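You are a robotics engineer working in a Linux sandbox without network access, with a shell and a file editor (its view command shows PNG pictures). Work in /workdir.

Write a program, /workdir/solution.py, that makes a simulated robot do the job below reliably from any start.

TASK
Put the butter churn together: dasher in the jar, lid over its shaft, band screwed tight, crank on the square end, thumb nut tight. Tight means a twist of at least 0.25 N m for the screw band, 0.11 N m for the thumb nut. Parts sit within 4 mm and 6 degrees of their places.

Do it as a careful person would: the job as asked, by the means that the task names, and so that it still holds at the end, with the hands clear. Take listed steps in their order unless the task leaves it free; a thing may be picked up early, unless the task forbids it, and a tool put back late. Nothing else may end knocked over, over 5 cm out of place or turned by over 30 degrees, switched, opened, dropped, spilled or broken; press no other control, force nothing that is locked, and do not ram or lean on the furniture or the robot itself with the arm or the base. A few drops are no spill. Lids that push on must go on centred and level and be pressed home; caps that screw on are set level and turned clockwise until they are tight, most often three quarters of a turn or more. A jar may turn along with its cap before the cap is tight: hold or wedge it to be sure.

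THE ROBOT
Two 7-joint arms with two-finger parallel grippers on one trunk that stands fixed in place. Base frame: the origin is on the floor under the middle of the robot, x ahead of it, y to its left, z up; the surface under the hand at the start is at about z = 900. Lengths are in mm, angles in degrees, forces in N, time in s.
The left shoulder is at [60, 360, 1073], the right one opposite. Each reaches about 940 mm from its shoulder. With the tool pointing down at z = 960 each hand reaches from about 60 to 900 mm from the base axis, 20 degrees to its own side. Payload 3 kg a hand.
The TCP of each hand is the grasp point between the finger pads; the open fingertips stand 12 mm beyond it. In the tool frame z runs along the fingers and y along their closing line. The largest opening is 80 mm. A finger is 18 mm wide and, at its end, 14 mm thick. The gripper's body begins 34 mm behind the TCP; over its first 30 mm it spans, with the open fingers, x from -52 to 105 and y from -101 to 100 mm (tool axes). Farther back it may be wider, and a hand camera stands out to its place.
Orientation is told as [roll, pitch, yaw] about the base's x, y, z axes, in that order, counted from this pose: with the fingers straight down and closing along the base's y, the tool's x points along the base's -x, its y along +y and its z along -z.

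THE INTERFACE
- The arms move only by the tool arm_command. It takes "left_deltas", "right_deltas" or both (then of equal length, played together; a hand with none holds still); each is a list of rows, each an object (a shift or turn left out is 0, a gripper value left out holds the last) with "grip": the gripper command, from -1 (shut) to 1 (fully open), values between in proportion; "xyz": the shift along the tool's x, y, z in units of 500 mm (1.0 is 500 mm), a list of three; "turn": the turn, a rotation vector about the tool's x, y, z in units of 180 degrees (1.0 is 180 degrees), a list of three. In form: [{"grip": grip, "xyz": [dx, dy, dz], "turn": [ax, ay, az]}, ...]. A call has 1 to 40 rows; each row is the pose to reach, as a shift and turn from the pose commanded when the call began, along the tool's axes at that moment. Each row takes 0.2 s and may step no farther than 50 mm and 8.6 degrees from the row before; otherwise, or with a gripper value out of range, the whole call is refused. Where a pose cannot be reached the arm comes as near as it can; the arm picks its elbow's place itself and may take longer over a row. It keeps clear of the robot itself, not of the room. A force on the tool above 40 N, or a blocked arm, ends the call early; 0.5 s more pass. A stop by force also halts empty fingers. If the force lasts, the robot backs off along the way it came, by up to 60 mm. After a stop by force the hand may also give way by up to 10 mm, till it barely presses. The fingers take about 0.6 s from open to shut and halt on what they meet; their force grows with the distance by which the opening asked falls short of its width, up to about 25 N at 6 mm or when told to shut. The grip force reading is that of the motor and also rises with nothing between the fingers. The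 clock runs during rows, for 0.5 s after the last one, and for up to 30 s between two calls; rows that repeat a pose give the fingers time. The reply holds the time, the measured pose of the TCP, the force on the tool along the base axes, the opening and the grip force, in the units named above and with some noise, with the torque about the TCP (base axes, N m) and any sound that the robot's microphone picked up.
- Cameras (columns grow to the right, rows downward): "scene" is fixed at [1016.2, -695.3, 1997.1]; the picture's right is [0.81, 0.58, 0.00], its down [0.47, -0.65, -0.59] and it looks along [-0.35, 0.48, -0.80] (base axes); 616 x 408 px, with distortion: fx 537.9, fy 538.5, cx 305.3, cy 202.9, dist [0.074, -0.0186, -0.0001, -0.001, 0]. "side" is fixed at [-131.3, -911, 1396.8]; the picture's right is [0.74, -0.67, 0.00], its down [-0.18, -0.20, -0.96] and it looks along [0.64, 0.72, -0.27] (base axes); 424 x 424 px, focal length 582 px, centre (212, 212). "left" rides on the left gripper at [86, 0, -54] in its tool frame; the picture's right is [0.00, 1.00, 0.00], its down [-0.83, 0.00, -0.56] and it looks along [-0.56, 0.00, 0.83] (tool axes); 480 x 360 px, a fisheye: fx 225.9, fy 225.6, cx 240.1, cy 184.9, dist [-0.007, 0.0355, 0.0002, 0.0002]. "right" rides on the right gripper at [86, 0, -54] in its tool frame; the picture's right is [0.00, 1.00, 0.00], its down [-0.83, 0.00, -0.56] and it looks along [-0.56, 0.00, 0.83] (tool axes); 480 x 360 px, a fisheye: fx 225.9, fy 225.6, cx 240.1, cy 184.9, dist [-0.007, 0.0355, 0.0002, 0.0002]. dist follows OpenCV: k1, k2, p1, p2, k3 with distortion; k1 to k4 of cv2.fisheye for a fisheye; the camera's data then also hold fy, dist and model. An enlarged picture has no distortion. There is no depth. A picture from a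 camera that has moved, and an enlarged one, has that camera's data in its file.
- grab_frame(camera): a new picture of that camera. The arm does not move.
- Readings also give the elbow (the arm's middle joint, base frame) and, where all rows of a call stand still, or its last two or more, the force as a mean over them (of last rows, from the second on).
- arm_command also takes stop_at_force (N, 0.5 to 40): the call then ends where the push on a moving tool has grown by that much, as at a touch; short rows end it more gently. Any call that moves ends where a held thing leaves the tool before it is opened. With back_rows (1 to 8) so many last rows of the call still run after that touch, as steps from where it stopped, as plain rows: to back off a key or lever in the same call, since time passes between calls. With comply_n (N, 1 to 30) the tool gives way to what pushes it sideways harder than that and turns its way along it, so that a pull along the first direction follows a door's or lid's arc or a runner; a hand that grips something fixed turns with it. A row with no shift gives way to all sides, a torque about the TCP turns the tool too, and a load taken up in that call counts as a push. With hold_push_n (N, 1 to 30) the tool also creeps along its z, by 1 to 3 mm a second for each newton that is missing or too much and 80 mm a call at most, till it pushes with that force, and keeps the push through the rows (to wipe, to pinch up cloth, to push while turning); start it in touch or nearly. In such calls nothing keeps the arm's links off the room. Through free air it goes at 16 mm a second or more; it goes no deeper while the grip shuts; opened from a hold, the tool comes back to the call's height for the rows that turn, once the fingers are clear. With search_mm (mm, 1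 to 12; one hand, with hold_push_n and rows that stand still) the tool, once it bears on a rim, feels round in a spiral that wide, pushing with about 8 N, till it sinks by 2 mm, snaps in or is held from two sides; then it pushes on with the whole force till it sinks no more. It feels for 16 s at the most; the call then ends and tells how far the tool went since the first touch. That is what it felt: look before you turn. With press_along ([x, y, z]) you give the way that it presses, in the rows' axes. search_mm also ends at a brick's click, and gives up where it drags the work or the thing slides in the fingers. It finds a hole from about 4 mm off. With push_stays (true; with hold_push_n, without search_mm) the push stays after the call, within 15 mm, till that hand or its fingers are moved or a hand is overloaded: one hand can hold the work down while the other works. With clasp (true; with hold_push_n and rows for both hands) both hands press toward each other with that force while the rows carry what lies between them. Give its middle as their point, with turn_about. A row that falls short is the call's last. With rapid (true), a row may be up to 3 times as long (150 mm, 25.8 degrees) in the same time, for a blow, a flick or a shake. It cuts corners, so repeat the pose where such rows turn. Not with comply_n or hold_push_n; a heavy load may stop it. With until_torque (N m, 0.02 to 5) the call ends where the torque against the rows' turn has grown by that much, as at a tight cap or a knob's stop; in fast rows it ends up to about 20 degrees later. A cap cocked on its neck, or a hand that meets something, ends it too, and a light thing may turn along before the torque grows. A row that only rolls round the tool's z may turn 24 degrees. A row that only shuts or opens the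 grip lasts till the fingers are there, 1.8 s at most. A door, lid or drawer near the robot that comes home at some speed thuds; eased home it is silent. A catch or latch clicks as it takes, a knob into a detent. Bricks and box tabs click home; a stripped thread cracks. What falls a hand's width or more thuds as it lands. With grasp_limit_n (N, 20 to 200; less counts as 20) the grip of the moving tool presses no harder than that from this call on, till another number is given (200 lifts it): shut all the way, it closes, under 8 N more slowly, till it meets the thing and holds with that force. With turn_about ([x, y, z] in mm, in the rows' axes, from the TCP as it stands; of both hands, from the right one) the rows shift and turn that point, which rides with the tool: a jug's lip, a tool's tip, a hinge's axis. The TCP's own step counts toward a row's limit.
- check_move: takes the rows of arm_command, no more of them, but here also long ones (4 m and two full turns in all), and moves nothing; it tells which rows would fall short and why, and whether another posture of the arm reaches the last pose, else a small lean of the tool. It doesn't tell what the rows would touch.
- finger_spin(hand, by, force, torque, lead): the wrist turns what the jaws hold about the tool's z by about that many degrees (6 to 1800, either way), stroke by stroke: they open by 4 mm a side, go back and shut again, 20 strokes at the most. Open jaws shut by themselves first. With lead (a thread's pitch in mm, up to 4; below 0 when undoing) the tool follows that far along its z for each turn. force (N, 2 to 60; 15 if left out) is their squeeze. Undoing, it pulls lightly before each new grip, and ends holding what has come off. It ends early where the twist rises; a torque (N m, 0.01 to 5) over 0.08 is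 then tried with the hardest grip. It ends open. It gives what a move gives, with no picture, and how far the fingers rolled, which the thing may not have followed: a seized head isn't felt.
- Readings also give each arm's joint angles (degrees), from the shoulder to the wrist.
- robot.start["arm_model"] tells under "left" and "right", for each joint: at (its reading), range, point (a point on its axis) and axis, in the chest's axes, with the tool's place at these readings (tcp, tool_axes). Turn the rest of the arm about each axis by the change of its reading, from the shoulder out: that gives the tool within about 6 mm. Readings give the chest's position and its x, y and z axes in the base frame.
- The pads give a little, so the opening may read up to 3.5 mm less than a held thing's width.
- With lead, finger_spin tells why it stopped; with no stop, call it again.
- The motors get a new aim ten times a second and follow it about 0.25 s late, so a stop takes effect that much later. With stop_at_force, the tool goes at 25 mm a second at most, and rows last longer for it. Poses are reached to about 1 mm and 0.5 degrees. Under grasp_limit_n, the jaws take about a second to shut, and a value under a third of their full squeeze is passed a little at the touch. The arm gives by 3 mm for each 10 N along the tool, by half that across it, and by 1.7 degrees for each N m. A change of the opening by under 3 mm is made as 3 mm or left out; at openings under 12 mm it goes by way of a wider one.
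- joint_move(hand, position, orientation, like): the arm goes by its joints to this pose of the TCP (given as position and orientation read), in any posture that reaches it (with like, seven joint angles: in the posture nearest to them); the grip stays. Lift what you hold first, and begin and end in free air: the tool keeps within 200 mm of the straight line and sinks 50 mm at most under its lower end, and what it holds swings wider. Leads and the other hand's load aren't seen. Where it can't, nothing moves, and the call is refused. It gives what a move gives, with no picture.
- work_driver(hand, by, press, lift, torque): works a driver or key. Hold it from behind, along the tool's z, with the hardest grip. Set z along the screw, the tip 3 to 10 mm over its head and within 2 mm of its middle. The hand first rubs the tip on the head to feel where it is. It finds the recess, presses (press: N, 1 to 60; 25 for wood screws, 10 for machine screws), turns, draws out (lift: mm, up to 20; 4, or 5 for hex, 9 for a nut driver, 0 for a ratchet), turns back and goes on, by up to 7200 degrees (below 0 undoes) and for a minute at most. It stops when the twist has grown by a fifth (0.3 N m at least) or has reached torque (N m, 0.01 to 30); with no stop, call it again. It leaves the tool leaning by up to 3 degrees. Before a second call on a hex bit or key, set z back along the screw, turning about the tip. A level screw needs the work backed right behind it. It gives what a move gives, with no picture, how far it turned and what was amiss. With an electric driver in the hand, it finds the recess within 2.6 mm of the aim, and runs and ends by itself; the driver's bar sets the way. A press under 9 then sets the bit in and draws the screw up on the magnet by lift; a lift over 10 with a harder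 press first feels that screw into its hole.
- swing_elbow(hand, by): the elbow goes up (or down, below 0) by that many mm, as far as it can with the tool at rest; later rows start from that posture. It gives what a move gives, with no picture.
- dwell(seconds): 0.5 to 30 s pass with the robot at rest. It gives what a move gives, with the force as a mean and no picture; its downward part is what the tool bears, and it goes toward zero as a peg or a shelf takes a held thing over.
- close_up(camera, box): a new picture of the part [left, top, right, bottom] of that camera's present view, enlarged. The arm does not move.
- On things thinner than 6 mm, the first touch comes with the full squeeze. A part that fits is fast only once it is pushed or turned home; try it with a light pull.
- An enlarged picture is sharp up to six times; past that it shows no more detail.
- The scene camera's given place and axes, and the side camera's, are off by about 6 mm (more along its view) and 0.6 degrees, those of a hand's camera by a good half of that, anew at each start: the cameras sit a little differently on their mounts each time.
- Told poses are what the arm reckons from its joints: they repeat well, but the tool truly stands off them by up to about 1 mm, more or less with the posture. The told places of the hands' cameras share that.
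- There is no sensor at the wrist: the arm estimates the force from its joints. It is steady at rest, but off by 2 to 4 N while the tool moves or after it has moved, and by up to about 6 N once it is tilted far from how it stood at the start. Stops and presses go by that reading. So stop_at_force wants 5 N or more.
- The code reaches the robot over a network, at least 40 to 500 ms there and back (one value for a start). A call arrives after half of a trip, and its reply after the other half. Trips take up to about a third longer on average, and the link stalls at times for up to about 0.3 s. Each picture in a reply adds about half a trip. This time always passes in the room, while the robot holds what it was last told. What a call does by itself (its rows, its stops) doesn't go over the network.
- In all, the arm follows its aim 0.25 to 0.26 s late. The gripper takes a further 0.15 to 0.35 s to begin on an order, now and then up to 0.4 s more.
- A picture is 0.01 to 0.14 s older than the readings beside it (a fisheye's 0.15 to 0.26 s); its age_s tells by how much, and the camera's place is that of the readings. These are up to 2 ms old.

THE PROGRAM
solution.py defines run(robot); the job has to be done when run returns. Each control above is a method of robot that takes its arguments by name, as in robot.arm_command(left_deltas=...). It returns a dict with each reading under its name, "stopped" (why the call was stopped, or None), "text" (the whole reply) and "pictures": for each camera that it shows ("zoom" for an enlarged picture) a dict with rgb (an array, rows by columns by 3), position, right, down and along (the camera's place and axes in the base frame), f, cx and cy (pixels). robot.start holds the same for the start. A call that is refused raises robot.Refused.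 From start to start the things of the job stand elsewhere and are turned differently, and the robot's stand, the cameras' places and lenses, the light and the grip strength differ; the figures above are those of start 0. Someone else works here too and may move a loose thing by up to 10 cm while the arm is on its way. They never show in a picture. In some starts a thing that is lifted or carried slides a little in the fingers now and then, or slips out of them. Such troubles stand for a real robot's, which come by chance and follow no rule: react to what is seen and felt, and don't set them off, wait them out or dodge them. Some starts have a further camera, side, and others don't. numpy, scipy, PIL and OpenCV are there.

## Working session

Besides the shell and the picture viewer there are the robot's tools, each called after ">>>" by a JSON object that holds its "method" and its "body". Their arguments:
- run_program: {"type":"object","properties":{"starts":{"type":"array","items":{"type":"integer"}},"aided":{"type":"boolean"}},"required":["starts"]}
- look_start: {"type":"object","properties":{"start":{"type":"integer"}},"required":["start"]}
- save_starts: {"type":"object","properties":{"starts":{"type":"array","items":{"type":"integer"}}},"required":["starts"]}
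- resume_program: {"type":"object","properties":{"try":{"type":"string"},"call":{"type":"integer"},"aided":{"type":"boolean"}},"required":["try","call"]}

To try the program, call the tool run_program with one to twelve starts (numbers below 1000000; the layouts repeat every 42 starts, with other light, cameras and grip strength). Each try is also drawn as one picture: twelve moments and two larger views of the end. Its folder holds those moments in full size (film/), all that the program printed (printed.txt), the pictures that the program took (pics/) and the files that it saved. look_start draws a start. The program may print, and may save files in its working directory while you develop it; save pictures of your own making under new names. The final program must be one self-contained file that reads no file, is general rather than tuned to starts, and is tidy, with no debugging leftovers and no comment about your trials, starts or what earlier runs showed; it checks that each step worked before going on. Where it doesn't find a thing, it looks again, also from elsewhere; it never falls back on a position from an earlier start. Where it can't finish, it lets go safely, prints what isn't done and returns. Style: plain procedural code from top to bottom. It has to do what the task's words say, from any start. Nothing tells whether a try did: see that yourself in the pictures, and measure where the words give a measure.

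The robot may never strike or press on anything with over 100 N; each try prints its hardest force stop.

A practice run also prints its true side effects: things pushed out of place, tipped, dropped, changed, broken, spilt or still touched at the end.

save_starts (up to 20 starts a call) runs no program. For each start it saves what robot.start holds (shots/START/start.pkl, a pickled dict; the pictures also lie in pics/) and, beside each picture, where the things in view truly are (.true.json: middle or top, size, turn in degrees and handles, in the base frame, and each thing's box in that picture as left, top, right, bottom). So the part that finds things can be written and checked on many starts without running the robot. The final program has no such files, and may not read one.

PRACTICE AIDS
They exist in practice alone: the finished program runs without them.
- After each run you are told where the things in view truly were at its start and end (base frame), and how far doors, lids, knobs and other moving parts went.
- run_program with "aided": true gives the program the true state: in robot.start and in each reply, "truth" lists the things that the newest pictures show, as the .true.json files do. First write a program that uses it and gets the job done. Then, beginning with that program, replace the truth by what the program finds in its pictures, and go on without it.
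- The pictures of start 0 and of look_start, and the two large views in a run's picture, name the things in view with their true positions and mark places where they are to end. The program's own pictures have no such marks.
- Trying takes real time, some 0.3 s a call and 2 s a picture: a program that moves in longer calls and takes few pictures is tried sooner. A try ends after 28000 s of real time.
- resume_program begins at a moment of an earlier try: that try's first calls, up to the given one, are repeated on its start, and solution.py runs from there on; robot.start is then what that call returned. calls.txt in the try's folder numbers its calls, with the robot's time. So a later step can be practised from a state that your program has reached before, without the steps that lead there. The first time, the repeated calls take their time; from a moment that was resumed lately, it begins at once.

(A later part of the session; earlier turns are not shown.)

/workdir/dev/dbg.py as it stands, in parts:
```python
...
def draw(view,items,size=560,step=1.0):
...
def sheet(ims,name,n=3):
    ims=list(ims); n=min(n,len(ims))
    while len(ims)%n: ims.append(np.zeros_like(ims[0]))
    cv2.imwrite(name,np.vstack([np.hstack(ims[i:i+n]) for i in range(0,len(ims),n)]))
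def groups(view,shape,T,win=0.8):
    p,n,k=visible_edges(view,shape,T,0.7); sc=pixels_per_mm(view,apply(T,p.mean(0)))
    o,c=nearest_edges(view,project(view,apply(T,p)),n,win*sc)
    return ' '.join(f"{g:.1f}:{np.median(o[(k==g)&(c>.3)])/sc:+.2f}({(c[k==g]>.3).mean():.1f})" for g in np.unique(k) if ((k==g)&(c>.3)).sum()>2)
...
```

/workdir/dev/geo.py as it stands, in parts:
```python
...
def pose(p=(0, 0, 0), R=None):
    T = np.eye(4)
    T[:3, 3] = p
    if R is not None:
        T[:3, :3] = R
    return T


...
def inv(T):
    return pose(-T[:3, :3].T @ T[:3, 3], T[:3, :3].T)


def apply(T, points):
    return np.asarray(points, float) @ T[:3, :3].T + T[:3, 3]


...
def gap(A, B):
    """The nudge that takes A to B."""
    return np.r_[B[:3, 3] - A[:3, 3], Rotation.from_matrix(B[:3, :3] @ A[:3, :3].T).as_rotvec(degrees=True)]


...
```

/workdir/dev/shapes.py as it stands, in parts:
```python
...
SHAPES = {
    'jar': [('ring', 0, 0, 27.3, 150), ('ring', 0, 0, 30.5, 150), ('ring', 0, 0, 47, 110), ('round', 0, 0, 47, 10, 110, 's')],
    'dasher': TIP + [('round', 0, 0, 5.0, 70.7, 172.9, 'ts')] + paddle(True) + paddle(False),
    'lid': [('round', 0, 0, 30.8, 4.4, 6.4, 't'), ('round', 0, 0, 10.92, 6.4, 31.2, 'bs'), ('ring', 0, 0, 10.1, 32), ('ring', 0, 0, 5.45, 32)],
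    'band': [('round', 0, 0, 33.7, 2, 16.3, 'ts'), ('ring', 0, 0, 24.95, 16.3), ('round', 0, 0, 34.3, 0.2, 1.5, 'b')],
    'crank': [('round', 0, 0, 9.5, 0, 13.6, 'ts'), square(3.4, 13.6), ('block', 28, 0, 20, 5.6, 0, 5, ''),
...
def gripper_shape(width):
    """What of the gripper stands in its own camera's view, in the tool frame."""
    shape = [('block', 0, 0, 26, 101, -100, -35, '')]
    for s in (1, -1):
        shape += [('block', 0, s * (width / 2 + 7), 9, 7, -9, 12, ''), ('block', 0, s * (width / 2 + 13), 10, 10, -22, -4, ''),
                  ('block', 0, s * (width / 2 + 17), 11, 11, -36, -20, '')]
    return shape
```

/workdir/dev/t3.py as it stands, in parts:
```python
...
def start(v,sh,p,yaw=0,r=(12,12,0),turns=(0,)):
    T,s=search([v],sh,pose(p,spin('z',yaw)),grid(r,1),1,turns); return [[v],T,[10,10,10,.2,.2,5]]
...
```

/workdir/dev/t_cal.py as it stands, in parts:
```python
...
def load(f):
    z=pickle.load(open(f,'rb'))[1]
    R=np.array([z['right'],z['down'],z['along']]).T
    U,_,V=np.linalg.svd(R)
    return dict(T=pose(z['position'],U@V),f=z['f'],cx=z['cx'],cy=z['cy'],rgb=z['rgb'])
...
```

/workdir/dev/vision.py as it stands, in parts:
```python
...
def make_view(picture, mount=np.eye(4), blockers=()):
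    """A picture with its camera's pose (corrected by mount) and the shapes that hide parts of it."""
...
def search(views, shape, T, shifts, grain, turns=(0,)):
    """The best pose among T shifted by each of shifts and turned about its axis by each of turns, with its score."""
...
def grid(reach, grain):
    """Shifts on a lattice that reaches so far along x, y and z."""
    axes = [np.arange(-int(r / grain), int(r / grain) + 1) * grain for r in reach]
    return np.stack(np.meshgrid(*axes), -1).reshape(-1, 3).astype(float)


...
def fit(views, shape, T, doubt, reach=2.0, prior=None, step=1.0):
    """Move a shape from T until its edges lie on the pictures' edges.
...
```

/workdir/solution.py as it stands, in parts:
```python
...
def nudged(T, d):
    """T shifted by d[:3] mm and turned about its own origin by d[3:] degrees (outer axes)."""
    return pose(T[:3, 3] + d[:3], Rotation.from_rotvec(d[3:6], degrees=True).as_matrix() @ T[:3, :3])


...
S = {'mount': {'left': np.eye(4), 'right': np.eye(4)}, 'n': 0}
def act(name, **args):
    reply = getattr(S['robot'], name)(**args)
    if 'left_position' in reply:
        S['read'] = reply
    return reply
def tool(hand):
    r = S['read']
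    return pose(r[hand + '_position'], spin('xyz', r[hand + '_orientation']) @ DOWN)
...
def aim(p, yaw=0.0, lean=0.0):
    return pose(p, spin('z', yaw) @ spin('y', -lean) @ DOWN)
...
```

```bash
cd /workdir; d=$(ls -d runs/* | tail -1); echo $d; cut -c1-330 $d/printed.txt
```

```text
runs/007_start20
locate band [ 546.54 -232.94  898.88] yaw -0.0 tilt 0.0 score 0.96 sup 0.98
at t 134.6 [544.8, -233.6, 916.0] [0.0, 44.9, -170.2] F [0.0, 0.5, 1.8] M [0.05, 0.18, 0.09] w 80.1 0.0 stopped: None
gripped t 136.6 [544.9, -233.8, 915.8] [-0.1, 44.8, -170.2] F [-0.2, 0.5, 2.0] M [0.03, 0.2, 0.06] w 67.5 43.0 stopped: None
in hand band [ 0.52 -1.92 -1.48 -0.04  1.05  0.  ] score 0.83 sup 0.88 width 67.5
locate lid [ 537.26   11.54 1044.95] yaw 0.0 tilt 0.3 score 0.80 sup 0.82
   settle [ 0.13  0.2  -0.46 -0.07 -0.05 -0.11]
seat t 145.5 [535.2, 9.3, 1072.7] [0.3, 46.2, -115.0] F [-1.0, 2.2, 2.1] M [-0.31, 0.1, -0.08] w 67.5 42.4 stopped: stopped in row 7 (right hand): the force on the tool changed by as much as was asked; the commanded pose now lies on the row's line, as far along as the tool got
band foot [ 0.32801767 -0.72558084  9.4047693 ]
TRUTH [('jar', [537.0, 13.0, 975.0], 52.0, 0), ('dasher', [537.0, 12.0, 1006.0], 139.0, 0), ('lid', [537.0, 13.0, 1061.0], -7.0, 0), ('band', [536.0, 10.0, 1061.0], 75.0, 1), ('crank', [606.0, -314.0, 921.0], 20.0, 0), ('nut', [527.0, -127.0, 907.0], 67.0, 0)]
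turn t 147.9 [534.3, 10.9, 1067.0] [0.2, 45.6, -142.2] F [0.3, 3.0, -0.4] M [-0.13, -0.03, -0.2] w 67.5 42.4 stopped: None
   TEXT ["right hand out of reach, approached as far as the arm can: row 6 (row 6: the arm can't take that pose from this posture; short by 0.0 mm and 3.0 degrees)"]
band foot [-0.31034467 -0.47955523  3.67902834]
TRUTH [('jar', [537.0, 13.0, 975.0], 52.0, 0), ('dasher', [537.0, 12.0, 1006.0], 139.0, 0), ('lid', [537.0, 12.0, 1061.0], -23.0, 0), ('band', [536.0, 12.0, 1056.0], 48.0, 3), ('crank', [606.0, -314.0, 921.0], 20.0, 0), ('nut', [527.0, -127.0, 907.0], 67.0, 0)]
turn t 148.9 [534.5, 10.7, 1067.0] [0.3, 45.6, -142.1] F [-0.2, 3.2, -0.5] M [-0.09, 0.02, -0.15] w 67.5 42.4 stopped: None
   TEXT ["right hand out of reach, approached as far as the arm can: row 1 (row 1: the arm can't take that pose from this posture; short by 0.0 mm and 5.0 degrees)"]
band foot [-0.09665428 -0.69594704  3.68087168]
TRUTH [('jar', [537.0, 13.0, 975.0], 52.0, 0), ('dasher', [537.0, 12.0, 1006.0], 139.0, 0), ('lid', [537.0, 12.0, 1061.0], -23.0, 0), ('band', [536.0, 11.0, 1056.0], 48.0, 3), ('crank', [606.0, -314.0, 921.0], 20.0, 0), ('nut', [527.0, -127.0, 907.0], 67.0, 0)]
turn t 149.9 [534.5, 10.7, 1067.0] [0.3, 45.6, -142.1] F [-0.1, 3.2, -0.6] M [-0.09, 0.03, -0.15] w 67.5 42.4 stopped: None
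   TEXT ["right hand out of reach, approached as far as the arm can: row 1 (row 1: the arm can't take that pose from this posture; short by 0.0 mm and 5.0 degrees)"]
band foot [-0.09665428 -0.69594704  3.68087168]
TRUTH [('jar', [537.0, 13.0, 975.0], 52.0, 0), ('dasher', [537.0, 12.0, 1006.0], 139.0, 0), ('lid', [537.0, 12.0, 1061.0], -23.0, 0), ('band', [536.0, 11.0, 1056.0], 48.0, 3), ('crank', [606.0, -314.0, 921.0], 20.0, 0), ('nut', [527.0, -127.0, 907.0], 67.0, 0)]
open t 151.1 [534.2, 10.5, 1067.0] [0.3, 45.6, -142.6] F [-1.5, 2.5, 0.3] M [-0.13, -0.03, -0.15] w 80.1 0.0 stopped: None
grip t 155.3 [534.5, 9.7, 1067.0] [0.7, 46.4, -115.2] F [0.8, -0.1, 0.9] M [-0.12, 0.06, -0.07] w 67.5 43.2 stopped: None
turn t 157.1 [533.4, 11.4, 1066.3] [0.3, 46.3, -140.8] F [-1.8, -0.9, 4.6] M [0.03, 0.15, 0.05] w 67.5 42.7 stopped: None
   TEXT ["right hand out of reach, approached as far as the arm can: row 6 (row 6: the arm can't take that pose from this posture; short by 0.0 mm and 5.0 degrees)"]
band foot [-1.02676277  0.20610243  3.00894791]
TRUTH [('jar', [536.0, 13.0, 975.0], 49.0, 0), ('dasher', [536.0, 13.0, 1006.0], 137.0, 0), ('lid', [536.0, 14.0, 1061.0], -25.0, 0), ('band', [536.0, 14.0, 1051.0], 24.0, 0), ('crank', [606.0, -314.0, 921.0], 20.0, 0), ('nut', [527.0, -127.0, 907.0], 67.0, 0)]
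turn t 158.1 [533.6, 11.5, 1066.3] [0.3, 46.3, -140.8] F [-2.4, -1.5, 6.6] M [-0.04, 0.18, 0.05] w 67.5 42.5 stopped: None
   TEXT ["right hand out of reach, approached as far as the arm can: row 1 (row 1: the arm can't take that pose from this posture; short by 0.0 mm and 5.0 degrees)"]
band foot [-0.82676277  0.30610243  3.00894791]
TRUTH [('jar', [536.0, 14.0, 975.0], 49.0, 0), ('dasher', [536.0, 13.0, 1006.0], 137.0, 0), ('lid', [536.0, 14.0, 1061.0], -25.0, 0), ('band', [537.0, 14.0, 1051.0], 24.0, 0), ('crank', [606.0, -314.0, 921.0], 20.0, 0), ('nut', [527.0, -127.0, 907.0], 67.0, 0)]
turn t 159.2 [533.4, 11.1, 1066.2] [0.1, 46.4, -141.3] F [-0.1, 0.8, 2.7] M [-0.13, 0.01, -0.01] w 67.5 42.6 stopped: None
   TEXT ["right hand out of reach, approached as far as the arm can: row 1 (row 1: the arm can't take that pose from this posture; short by 0.0 mm and 5.0 degrees)"]
band foot [-1.02740242 -0.05694984  2.90957892]
TRUTH [('jar', [536.0, 13.0, 975.0], 49.0, 0), ('dasher', [536.0, 13.0, 1006.0], 137.0, 0), ('lid', [536.0, 14.0, 1061.0], -25.0, 0), ('band', [536.0, 13.0, 1051.0], 23.0, 0), ('crank', [606.0, -314.0, 921.0], 20.0, 0), ('nut', [527.0, -127.0, 907.0], 67.0, 0)]
open t 160.6 [533.2, 11.1, 1065.2] [0.1, 46.3, -141.3] F [-0.1, 0.9, -1.1] M [-0.07, 0.1, 0.03] w 79.4 0.1 stopped: None
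grip t 164.8 [534.9, 9.4, 1064.7] [1.3, 46.1, -114.7] F [-1.5, 2.2, 2.5] M [-0.13, -0.1, -0.05] w 67.5 42.9 stopped: None
turn t 166.7 [534.2, 11.1, 1063.9] [0.8, 46.1, -140.0] F [-2.8, 4.6, 5.8] M [-0.01, 0.0, -0.19] w 67.5 43.1 stopped: None
   TEXT ["right hand out of reach, approached as far as the arm can: row 6 (row 6: the arm can't take that pose from this posture; short by 0.0 mm and 5.0 degrees)"]
band foot [-0.20771172 -0.19830739  0.61023736]
TRUTH [('jar', [537.0, 14.0, 975.0], 48.0, 0), ('dasher', [537.0, 13.0, 1006.0], 136.0, 0), ('lid', [538.0, 13.0, 1061.0], -26.0, 0), ('band', [538.0, 14.0, 1051.0], -2.0, 0), ('crank', [606.0, -314.0, 921.0], 20.0, 0), ('nut', [527.0, -127.0, 907.0], 67.0, 0)]
turn t 167.7 [534.4, 11.1, 1063.9] [0.7, 46.1, -140.4] F [-2.3, 4.0, 4.1] M [-0.04, -0.03, -0.14] w 67.5 43.0 stopped: None
   TEXT ['right hand out of reach, approached as far as the arm can: row 1 (row 1: joint 1 at its end (1 is at the shoulder); short by 0.0 mm and 5.0 degrees)']
band foot [-0.02054824 -0.19752263  0.60825834]
TRUTH [('jar', [537.0, 14.0, 975.0], 48.0, 0), ('dasher', [537.0, 13.0, 1006.0], 136.0, 0), ('lid', [538.0, 13.0, 1061.0], -26.0, 0), ('band', [538.0, 13.0, 1051.0], -2.0, 0), ('crank', [606.0, -314.0, 921.0], 20.0, 0), ('nut', [527.0, -127.0, 907.0], 67.0, 0)]
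turn t 168.7 [533.9, 10.6, 1063.9] [0.7, 46.2, -140.4] F [-1.0, 5.0, 3.3] M [0.01, -0.08, -0.16] w 67.5 42.9 stopped: None
   TEXT ['right hand out of reach, approached as far as the arm can: row 1 (row 1: joint 1 at its end (1 is at the shoulder); short by 0.0 mm and 5.0 degrees)']
band foot [-0.49588391 -0.67711853  0.61236725]
TRUTH [('jar', [537.0, 13.0, 975.0], 48.0, 0), ('dasher', [537.0, 13.0, 1006.0], 136.0, 0), ('lid', [537.0, 12.0, 1061.0], -26.0, 0), ('band', [537.0, 13.0, 1051.0], -2.0, 0), ('crank', [606.0, -314.0, 921.0], 20.0, 0), ('nut', [527.0, -127.0, 907.0], 67.0, 0)]
open t 170.3 [533.8, 10.1, 1063.9] [0.8, 46.3, -140.4] F [-0.8, 2.4, -0.1] M [-0.09, 0.02, -0.21] w 80.1 0.1 stopped: None
grip t 175.3 [535.2, 9.2, 1062.8] [1.5, 46.2, -114.9] F [-0.2, 1.9, 0.4] M [-0.02, 0.07, -0.06] w 67.9 43.1 stopped: None
open t 176.6 [535.5, 8.9, 1062.6] [1.3, 45.9, -115.0] F [0.8, 0.9, -0.3] M [-0.11, 0.01, -0.08] w 79.8 0.2 stopped: None
TRUTH [('jar', [537.0, 14.0, 975.0], 48.0, 0), ('dasher', [537.0, 14.0, 1006.0], 135.0, 0), ('lid', [537.0, 14.0, 1061.0], -26.0, 0), ('band', [537.0, 14.0, 1050.0], -2.0, 0), ('crank', [606.0, -314.0, 921.0], 20.0, 0), ('nut', [527.0, -127.0, 907.0], 67.0, 0)]
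```

```bash
cd /workdir; cat >> dev/dbg.py <<'E'
def LV(f):
    n,pic,C,Tt,w=pickle.load(open(glob.glob(f)[0],'rb')); v=make_view(pic,C,[(gripper_shape(w),Tt)]); v['tool']=Tt; return v
E
cat > dev/t5.py <<'E'
exec(open('dev/dbg.py').read())
ims=[]
a,b,c,d=[LV(f'runs/007_start20/v00{i}*') for i in (1,2,3,4)]
def f(v,name,T,r=(4,4,4)):
    T,s=search([v],SHAPES[name],T,grid(r,1),1); T,su=fit([v],SHAPES[name],T,np.array([5,5,5,3,3,0.]))
    print(name,T[:3,3],gap(np.eye(4),T)[3:],'tool',apply(inv(v['tool']),apply(T,[0,0,14.5])),s,su,groups(v,SHAPES[name],T)); return T
ims.append(draw(a,[(SHAPES['band'],f(a,'band',pose([546.5,-233,899])))]))
B=f(b,'band',pose([546.5,-234,1129])); ims.append(draw(b,[(SHAPES['band'],B)]))
G=inv(b['tool'])@B
B=f(c,'band',c['tool']@G); L=f(c,'lid',pose([537.3,11.5,1045])); ims.append(draw(c,[(SHAPES['band'],B),(SHAPES['lid'],L)]))
B=f(d,'band',d['tool']@G); L=f(d,'lid',pose([537.3,11.5,1045])); ims.append(draw(d,[(SHAPES['band'],B),(SHAPES['lid'],L)]))
sheet(ims,'v/m1.png',2)
E
python3 dev/t5.py
```

```text
band [ 546.64 -232.92  898.97] [ 0.09 -0.47 -0.  ] tool [-34.67   0.89  37.9 ] 0.96982813730437 0.9846211 0.1:-0.01(1.0) 1.0:+0.05(1.0)
band [ 546.04 -234.25 1127.39] [0.   0.79 0.  ] tool [-1.2   1.46  4.33] 0.8072265202820047 0.881741 0.1:+0.01(1.0) 1.0:+0.00(1.0)
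band [ 536.34   11.61 1120.41] [-2.2  -0.6  54.79] tool [-5.36  0.93  5.96] 0.8889772066374373 0.88532436 0.1:-0.01(1.0) 1.0:-0.00(1.0)
lid [ 537.25   11.54 1044.95] [0.19 0.2  0.  ] tool [-59.57   2.45  58.44] 0.7972776334979947 0.8233942 0.1:-0.01(0.9) 1.2:+0.04(1.0) 1.3:+0.04(1.0) 2.0:+0.09(1.0) 3.0:-0.10(0.9)
band [ 536.33    9.37 1051.96] [ 0.05  0.57 54.71] tool [-4.06  1.06  4.79] 0.8133878360306211 0.9016737 0.1:+0.03(1.0) 1.0:-0.05(1.0)
lid [ 539.03   13.34 1049.96] [ 1.83 -1.47 -0.  ] tool [-2.71  1.57  9.11] 0.5552931473393963 0.49907982 0.1:-0.03(0.6) 1.2:+0.31(0.6) 1.3:+0.05(0.8) 2.0:-0.00(0.9) 3.0:+0.13(1.0)
```

View /workdir/v/m1.png

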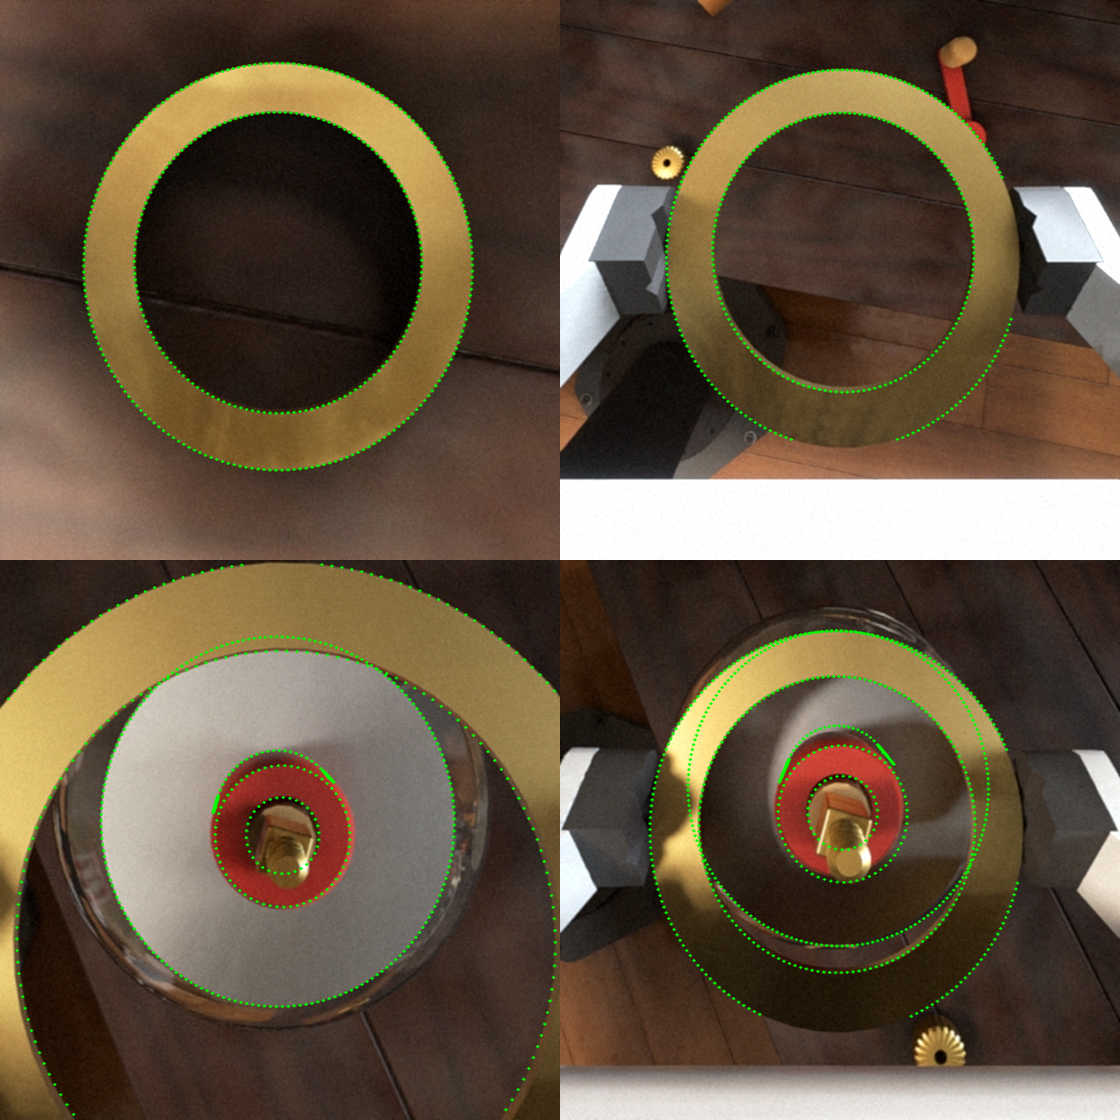

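View /workdir/runs/007_start20/film.png

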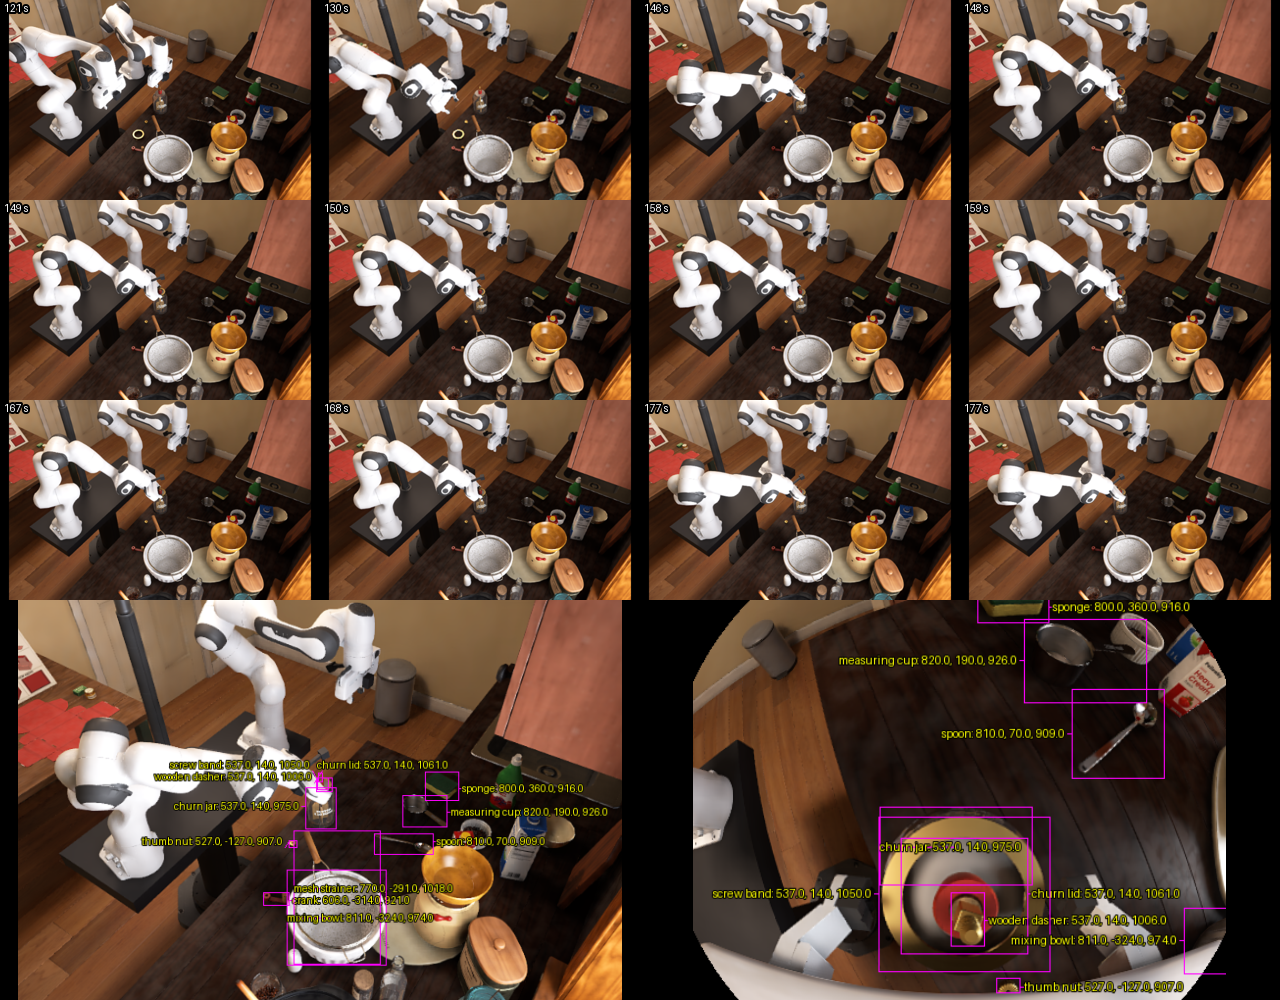

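```bash
cd /workdir; cat > dev/e6.py <<'E'
LOG = []
def both(Tl, Tr, tag):
    rows = {}
    ds = {h: gap(tool(h), T) for h, T in (('left', Tl), ('right', Tr))}
    n = max(1, max(int(np.ceil(max(np.linalg.norm(d[:3]) / 45, np.linalg.norm(d[3:]) / 8.3))) for d in ds.values()))
    for h, d in ds.items():
        rows[h + '_deltas'] = []
        for i in range(1, n + 1):
            e = gap(np.eye(4), inv(tool(h)) @ nudged(tool(h), d * i / n))
            rows[h + '_deltas'].append({'xyz': list(e[:3] / 500), 'turn': list(e[3:] / 180)})
    r = act('arm_command', **rows)
    LOG.append((Tl, Tr, tool('left'), tool('right'), r['left_joint angles'], r['right_joint angles'], n))
    print(tag, r['time_s'], 'L', r['left_joint angles'], 'R', r['right_joint angles'], [l[:150] for l in r['text'].split('\n') if 'reach' in l])
def run(robot):
    S['robot'] = robot; S['read'] = S['start'] = robot.start
    pl, pr = [720, 230, 1160], [540, -200, 1060]
    def do(yaw, lean): both(aim(pl, -yaw, lean), aim(pr, yaw, lean), (yaw, lean))
    do(0, 0)
    for y in (40, 80, 120, 160, 200, 240, 200, 120, 40, 0, -40, -80, 0): do(y, 0)
    for y in (0, -24, -48, -72, -96, -48, 0, 24, 48, 72, 96, 120, 144, 96, 48, 0): do(y, 45)
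    do(0, 0); do(100, 0)
    for y in (100, 76, 100, 124, 148, 172, 196, 220, 244, 268, 220, 172, 124, 100): do(y, -45)
    do(0, 0)
    pickle.dump((robot.start['arm_model'], LOG), open('log.pkl', 'wb'))
E
cat dev/{geo,shapes,vision,motion0,e6}.py > solution.py
```

```text
(no output)
```

>>> {"method": "run_program", "body": {"starts": [2]}}

```text
start 2: the program ran to its end; ended at 96 s after 47 calls; force stops 0; side effects: none; picture: runs/008_start2/film.png
truly, at the start (base frame, mm): churn jar middle [755.0, 25.0, 975.0], turned -86.0 degrees; wooden dasher middle [769.0, 181.0, 999.0], turned 115.0 degrees; churn lid middle [773.0, 282.0, 916.0], turned 91.0 degrees; crank middle [701.0, -130.0, 921.0], turned 80.0 degrees; screw band middle [796.0, -121.0, 908.0], turned -30.0 degrees; thumb nut middle [907.0, -127.0, 907.0], turned 124.0 degrees
truly, at the end (base frame, mm): churn jar middle [755.0, 25.0, 975.0], turned -86.0 degrees; wooden dasher middle [769.0, 181.0, 999.0], turned 115.0 degrees; churn lid middle [773.0, 282.0, 916.0], turned 91.0 degrees; crank middle [701.0, -130.0, 921.0], turned 80.0 degrees; screw band middle [796.0, -121.0, 908.0], turned -30.0 degrees; thumb nut middle [907.0, -127.0, 907.0], turned 124.0 degrees; measuring cup middle [1020.0, 190.0, 926.0], turned -15.0 degrees; sponge middle [1000.0, 360.0, 916.0]; top drawer middle [895.0, 125.0, 778.0], slid to 0.0 (shut 0.0, open 465.0); spoon middle [1010.0, 70.0, 909.0], turned 10.0 degrees
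truly, parts that move: top drawer slides from 0 (shut) to 465 (open) mm: 0 at the start, 0 to 0 on the way, 0 at the end
tched; short by 1.0 mm and 7.0 degrees)']
(96, 45) 59.1 L [-40.4, 31.4, 53.4, 83.4, 20.9, 75.7, -93.0] R [96.9, -63.3, -81.1, 133.5, -23.9, 51.1, -64.3] []
(48, 45) 61.2 L [-43.6, 7.7, 53.5, 111.6, 40.2, 34.2, -68.3] R [79.1, -34.9, -69.2, 153.1, -24.5, 5.7, -21.2] []
(0, 45) 63.5 L [-22.9, 3.7, 33.2, 118.0, -32.8, 16.5, 37.8] R [-27.4, -22.2, 43.4, 155.2, -25.5, -2.5, 46.2] []
(0, 0) 65.7 L [-13.5, 24.4, 32.6, 76.1, -13.0, 83.1, 18.0] R [3.0, -6.5, 15.2, 127.6, 1.7, 58.9, 16.6] []
(100, 0) 69.2 L [-23.4, 28.0, 47.1, 75.7, -20.1, 84.6, -78.1] R [8.4, -6.5, 9.9, 127.7, 1.1, 58.5, -82.3] []
(100, -45) 71.2 L [-0.1, 30.2, 34.0, 73.4, -57.6, 99.7, -67.4] R [13.6, 3.7, 19.5, 119.1, -42.0, 82.0, -51.1] []
(76, -45) 72.8 L [13.6, 49.8, 26.0, 37.0, -58.1, 123.3, -61.0] R [14.3, 12.7, 18.0, 105.9, -32.9, 97.7, -36.2] []
(100, -45) 74.2 L [-1.3, 30.1, 35.5, 74.2, -58.6, 99.7, -67.0] R [13.6, 3.4, 19.5, 119.7, -42.4, 81.6, -51.4] []
(124, -45) 75.8 L [-12.1, 17.1, 39.1, 94.6, -58.5, 73.9, -80.3] R [12.8, -6.1, 18.2, 132.2, -50.1, 62.2, -64.8] []
(148, -45) 77.2 L [-21.1, 8.1, 39.6, 107.6, -55.5, 47.0, -98.4] R [11.6, -13.5, 13.6, 142.7, -59.9, 39.8, -78.3] []
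(172, -45) 78.5 L [-27.9, 4.2, 39.5, 115.7, -42.5, 23.5, -127.8] R [9.8, -16.0, 6.3, 147.9, -69.4, 16.5, -92.9] []
(196, -45) 80.1 L [-45.3, 5.0, 57.1, 120.5, -0.1, 11.6, -185.5] R [15.3, -13.1, -8.0, 150.2, -66.3, -4.9, -121.0] []
(220, -45) 81.8 L [-69.9, 26.8, 85.4, 116.2, -7.8, 21.9, -208.9] R [77.0, -30.6, -70.2, 152.2, -47.5, 1.8, -172.8] []
(244, -45) 83.3 L [-64.9, 69.0, 99.0, 104.2, -47.7, 51.9, -208.7] R [90.2, -61.2, -80.6, 145.5, -49.8, 28.0, -201.3] []
(268, -45) 84.8 L [-51.6, 98.7, 120.1, 96.0, -73.2, 81.7, -208.5] R [98.0, -88.7, -78.8, 137.6, -61.0, 55.9, -208.7] ['left hand out of reach, approached as far as the arm can: row 2 (row 2: joint 2, 7 at its end (1 is at the shoulder); short by 2.0 mm and 6.0 degrees)']
(220, -45) 86.6 L [-64.5, 79.6, 105.5, 110.1, -81.6, 56.0, -169.9] R [91.8, -70.0, -78.9, 146.7, -91.3, 37.4, -149.2] []
(172, -45) 88.6 L [-62.2, 57.7, 101.4, 112.0, -97.9, 67.6, -110.1] R [96.7, -52.2, -67.0, 146.9, -100.0, 63.8, -87.1] []
(124, -45) 90.7 L [-37.9, 45.6, 86.9, 92.0, -88.4, 99.8, -75.0] R [116.8, -29.5, -75.7, 129.4, -72.1, 87.1, -53.7] []
(100, -45) 92.0 L [-20.5, 48.3, 76.5, 73.4, -85.8, 116.7, -61.8] R [136.3, -23.6, -95.0, 117.1, -57.6, 96.8, -41.0] []
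(0, 0) 95.4 L [-37.7, 57.1, 92.4, 71.8, -58.6, 101.9, 38.2] R [96.3, -23.8, -72.4, 126.7, -25.4, 63.3, 37.7] []
```

```bash
cd /workdir; d=$(ls -d runs/* | tail -1); echo $d; head -32 $d/printed.txt | cut -c1-330 
```

```text
runs/008_start2
(0, 0) 1.9 L [5.2, 21.8, 7.6, 75.9, -2.7, 82.6, 12.7] R [15.7, -6.4, 2.6, 127.7, 0.4, 58.6, 18.1] []
(40, 0) 3.8 L [1.8, 21.9, 12.0, 76.1, -4.7, 82.3, -26.4] R [17.4, -6.3, 1.0, 127.6, 0.2, 58.7, -21.7] []
(80, 0) 5.7 L [-1.5, 22.6, 16.6, 75.6, -6.5, 82.9, -65.2] R [19.1, -6.3, -0.7, 127.5, -0.1, 58.8, -61.5] []
(120, 0) 8.3 L [-5.2, 22.5, 21.4, 76.4, -8.2, 82.3, -104.3] R [20.8, -6.3, -2.3, 127.6, -0.4, 58.8, -101.1] []
(160, 0) 10.8 L [-8.9, 23.7, 26.2, 75.5, -10.0, 83.2, -143.3] R [22.5, -6.4, -3.9, 127.7, -0.6, 58.6, -141.0] []
(200, 0) 12.6 L [-12.6, 24.1, 31.3, 76.1, -12.5, 83.1, -182.6] R [24.3, -6.5, -5.7, 127.9, -0.8, 58.5, -181.4] []
(240, 0) 16.9 L [-34.9, 40.8, 71.6, 73.5, -38.4, 91.3, -209.0] R [111.4, -55.5, -75.1, 123.3, -53.5, 82.2, -183.1] []
(200, 0) 18.8 L [-33.6, 36.0, 65.5, 75.3, -32.1, 87.9, -171.6] R [108.7, -47.1, -76.1, 124.0, -47.0, 76.6, -146.7] []
(120, 0) 21.7 L [-26.4, 30.4, 52.5, 74.9, -23.8, 85.9, -96.3] R [100.6, -29.7, -74.7, 125.9, -31.3, 66.2, -78.4] []
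(40, 0) 24.5 L [-19.1, 26.6, 40.7, 75.3, -16.8, 84.4, -19.8] R [85.8, -15.5, -64.3, 127.3, -15.9, 60.3, -9.3] []
(0, 0) 26.2 L [-14.8, 24.9, 34.4, 75.8, -14.0, 83.5, 18.8] R [79.6, -12.5, -58.6, 127.4, -12.7, 59.9, 27.9] []
(-40, 0) 28.1 L [-10.4, 23.3, 28.1, 76.5, -11.1, 82.4, 57.2] R [72.0, -10.4, -51.7, 127.7, -9.5, 58.9, 65.5] []
(-80, 0) 30.0 L [-6.0, 23.1, 22.5, 75.7, -8.6, 83.1, 95.9] R [68.4, -9.8, -48.3, 127.6, -8.5, 59.3, 104.8] []
(0, 0) 32.8 L [-14.4, 25.1, 34.1, 75.3, -13.7, 83.8, 18.4] R [78.8, -12.0, -58.0, 127.3, -11.8, 59.8, 27.3] []
(0, 45) 35.1 L [-19.7, 3.3, 29.9, 118.4, -31.2, 16.0, 36.4] R [49.0, -18.3, -34.1, 147.2, -82.5, 18.6, 86.5] []
(-24, 45) 36.6 L [-13.0, 5.5, 28.4, 110.8, -51.5, 38.0, 73.1] R [49.9, -16.0, -25.1, 143.9, -71.8, 40.7, 102.0] []
(-48, 45) 38.0 L [-5.8, 12.2, 28.6, 100.0, -55.4, 63.2, 93.1] R [51.1, -8.9, -19.9, 135.5, -58.0, 59.7, 113.4] []
(-72, 45) 42.2 L [0.1, 24.1, 29.8, 81.8, -55.5, 89.5, 107.7] R [-61.9, -42.9, 84.6, 127.4, -2.6, 59.3, 93.4] []
(-96, 45) 43.8 L [10.5, 39.9, 24.2, 54.4, -53.6, 113.3, 118.5] R [-76.2, -48.7, 92.0, 112.9, 5.6, 80.7, 103.9] []
(-48, 45) 45.8 L [-6.6, 12.4, 29.6, 99.6, -55.6, 63.8, 93.0] R [-50.5, -40.9, 75.5, 140.1, -5.6, 37.5, 78.0] []
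(0, 45) 47.9 L [-18.9, 3.2, 29.1, 118.5, -30.9, 16.1, 36.1] R [-27.8, -22.7, 45.4, 155.9, -17.2, -2.7, 39.3] []
(24, 45) 49.6 L [-37.1, 4.3, 49.7, 118.7, 23.0, 15.7, -33.0] R [38.5, -15.6, -26.0, 156.3, -23.5, -6.5, 10.9] []
(48, 45) 51.2 L [-43.9, 7.8, 53.9, 111.7, 40.0, 33.7, -68.1] R [79.1, -35.2, -69.7, 153.1, -26.3, 5.5, -20.0] []
(72, 45) 52.7 L [-45.2, 17.4, 53.8, 101.0, 33.7, 53.7, -83.5] R [88.9, -53.6, -78.5, 145.2, -26.5, 27.2, -44.6] []
(96, 45) 54.2 L [-40.0, 31.2, 52.7, 83.1, 21.4, 76.3, -93.1] R [97.1, -63.9, -81.3, 133.4, -24.0, 51.6, -64.7] []
(120, 45) 55.6 L [-27.6, 46.8, 51.2, 56.2, 9.0, 101.7, -102.4] R [107.4, -67.2, -83.4, 119.7, -22.4, 73.6, -81.6] []
(144, 45) 57.1 L [-12.4, 60.8, 48.8, 23.5, 2.0, 121.9, -105.2] R [115.4, -67.9, -85.1, 110.1, -22.7, 87.8, -92.3] ['left hand out of reach, approached as far as the arm can: row 2 (row 2: the arm is stretched; short by 1.0 mm and 7.0 degrees)']
(96, 45) 59.1 L [-40.4, 31.4, 53.4, 83.4, 20.9, 75.7, -93.0] R [96.9, -63.3, -81.1, 133.5, -23.9, 51.1, -64.3] []
(48, 45) 61.2 L [-43.6, 7.7, 53.5, 111.6, 40.2, 34.2, -68.3] R [79.1, -34.9, -69.2, 153.1, -24.5, 5.7, -21.2] []
(0, 45) 63.5 L [-22.9, 3.7, 33.2, 118.0, -32.8, 16.5, 37.8] R [-27.4, -22.2, 43.4, 155.2, -25.5, -2.5, 46.2] []
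(0, 0) 65.7 L [-13.5, 24.4, 32.6, 76.1, -13.0, 83.1, 18.0] R [3.0, -6.5, 15.2, 127.6, 1.7, 58.9, 16.6] []
(100, 0) 69.2 L [-23.4, 28.0, 47.1, 75.7, -20.1, 84.6, -78.1] R [8.4, -6.5, 9.9, 127.7, 1.1, 58.5, -82.3] []
```

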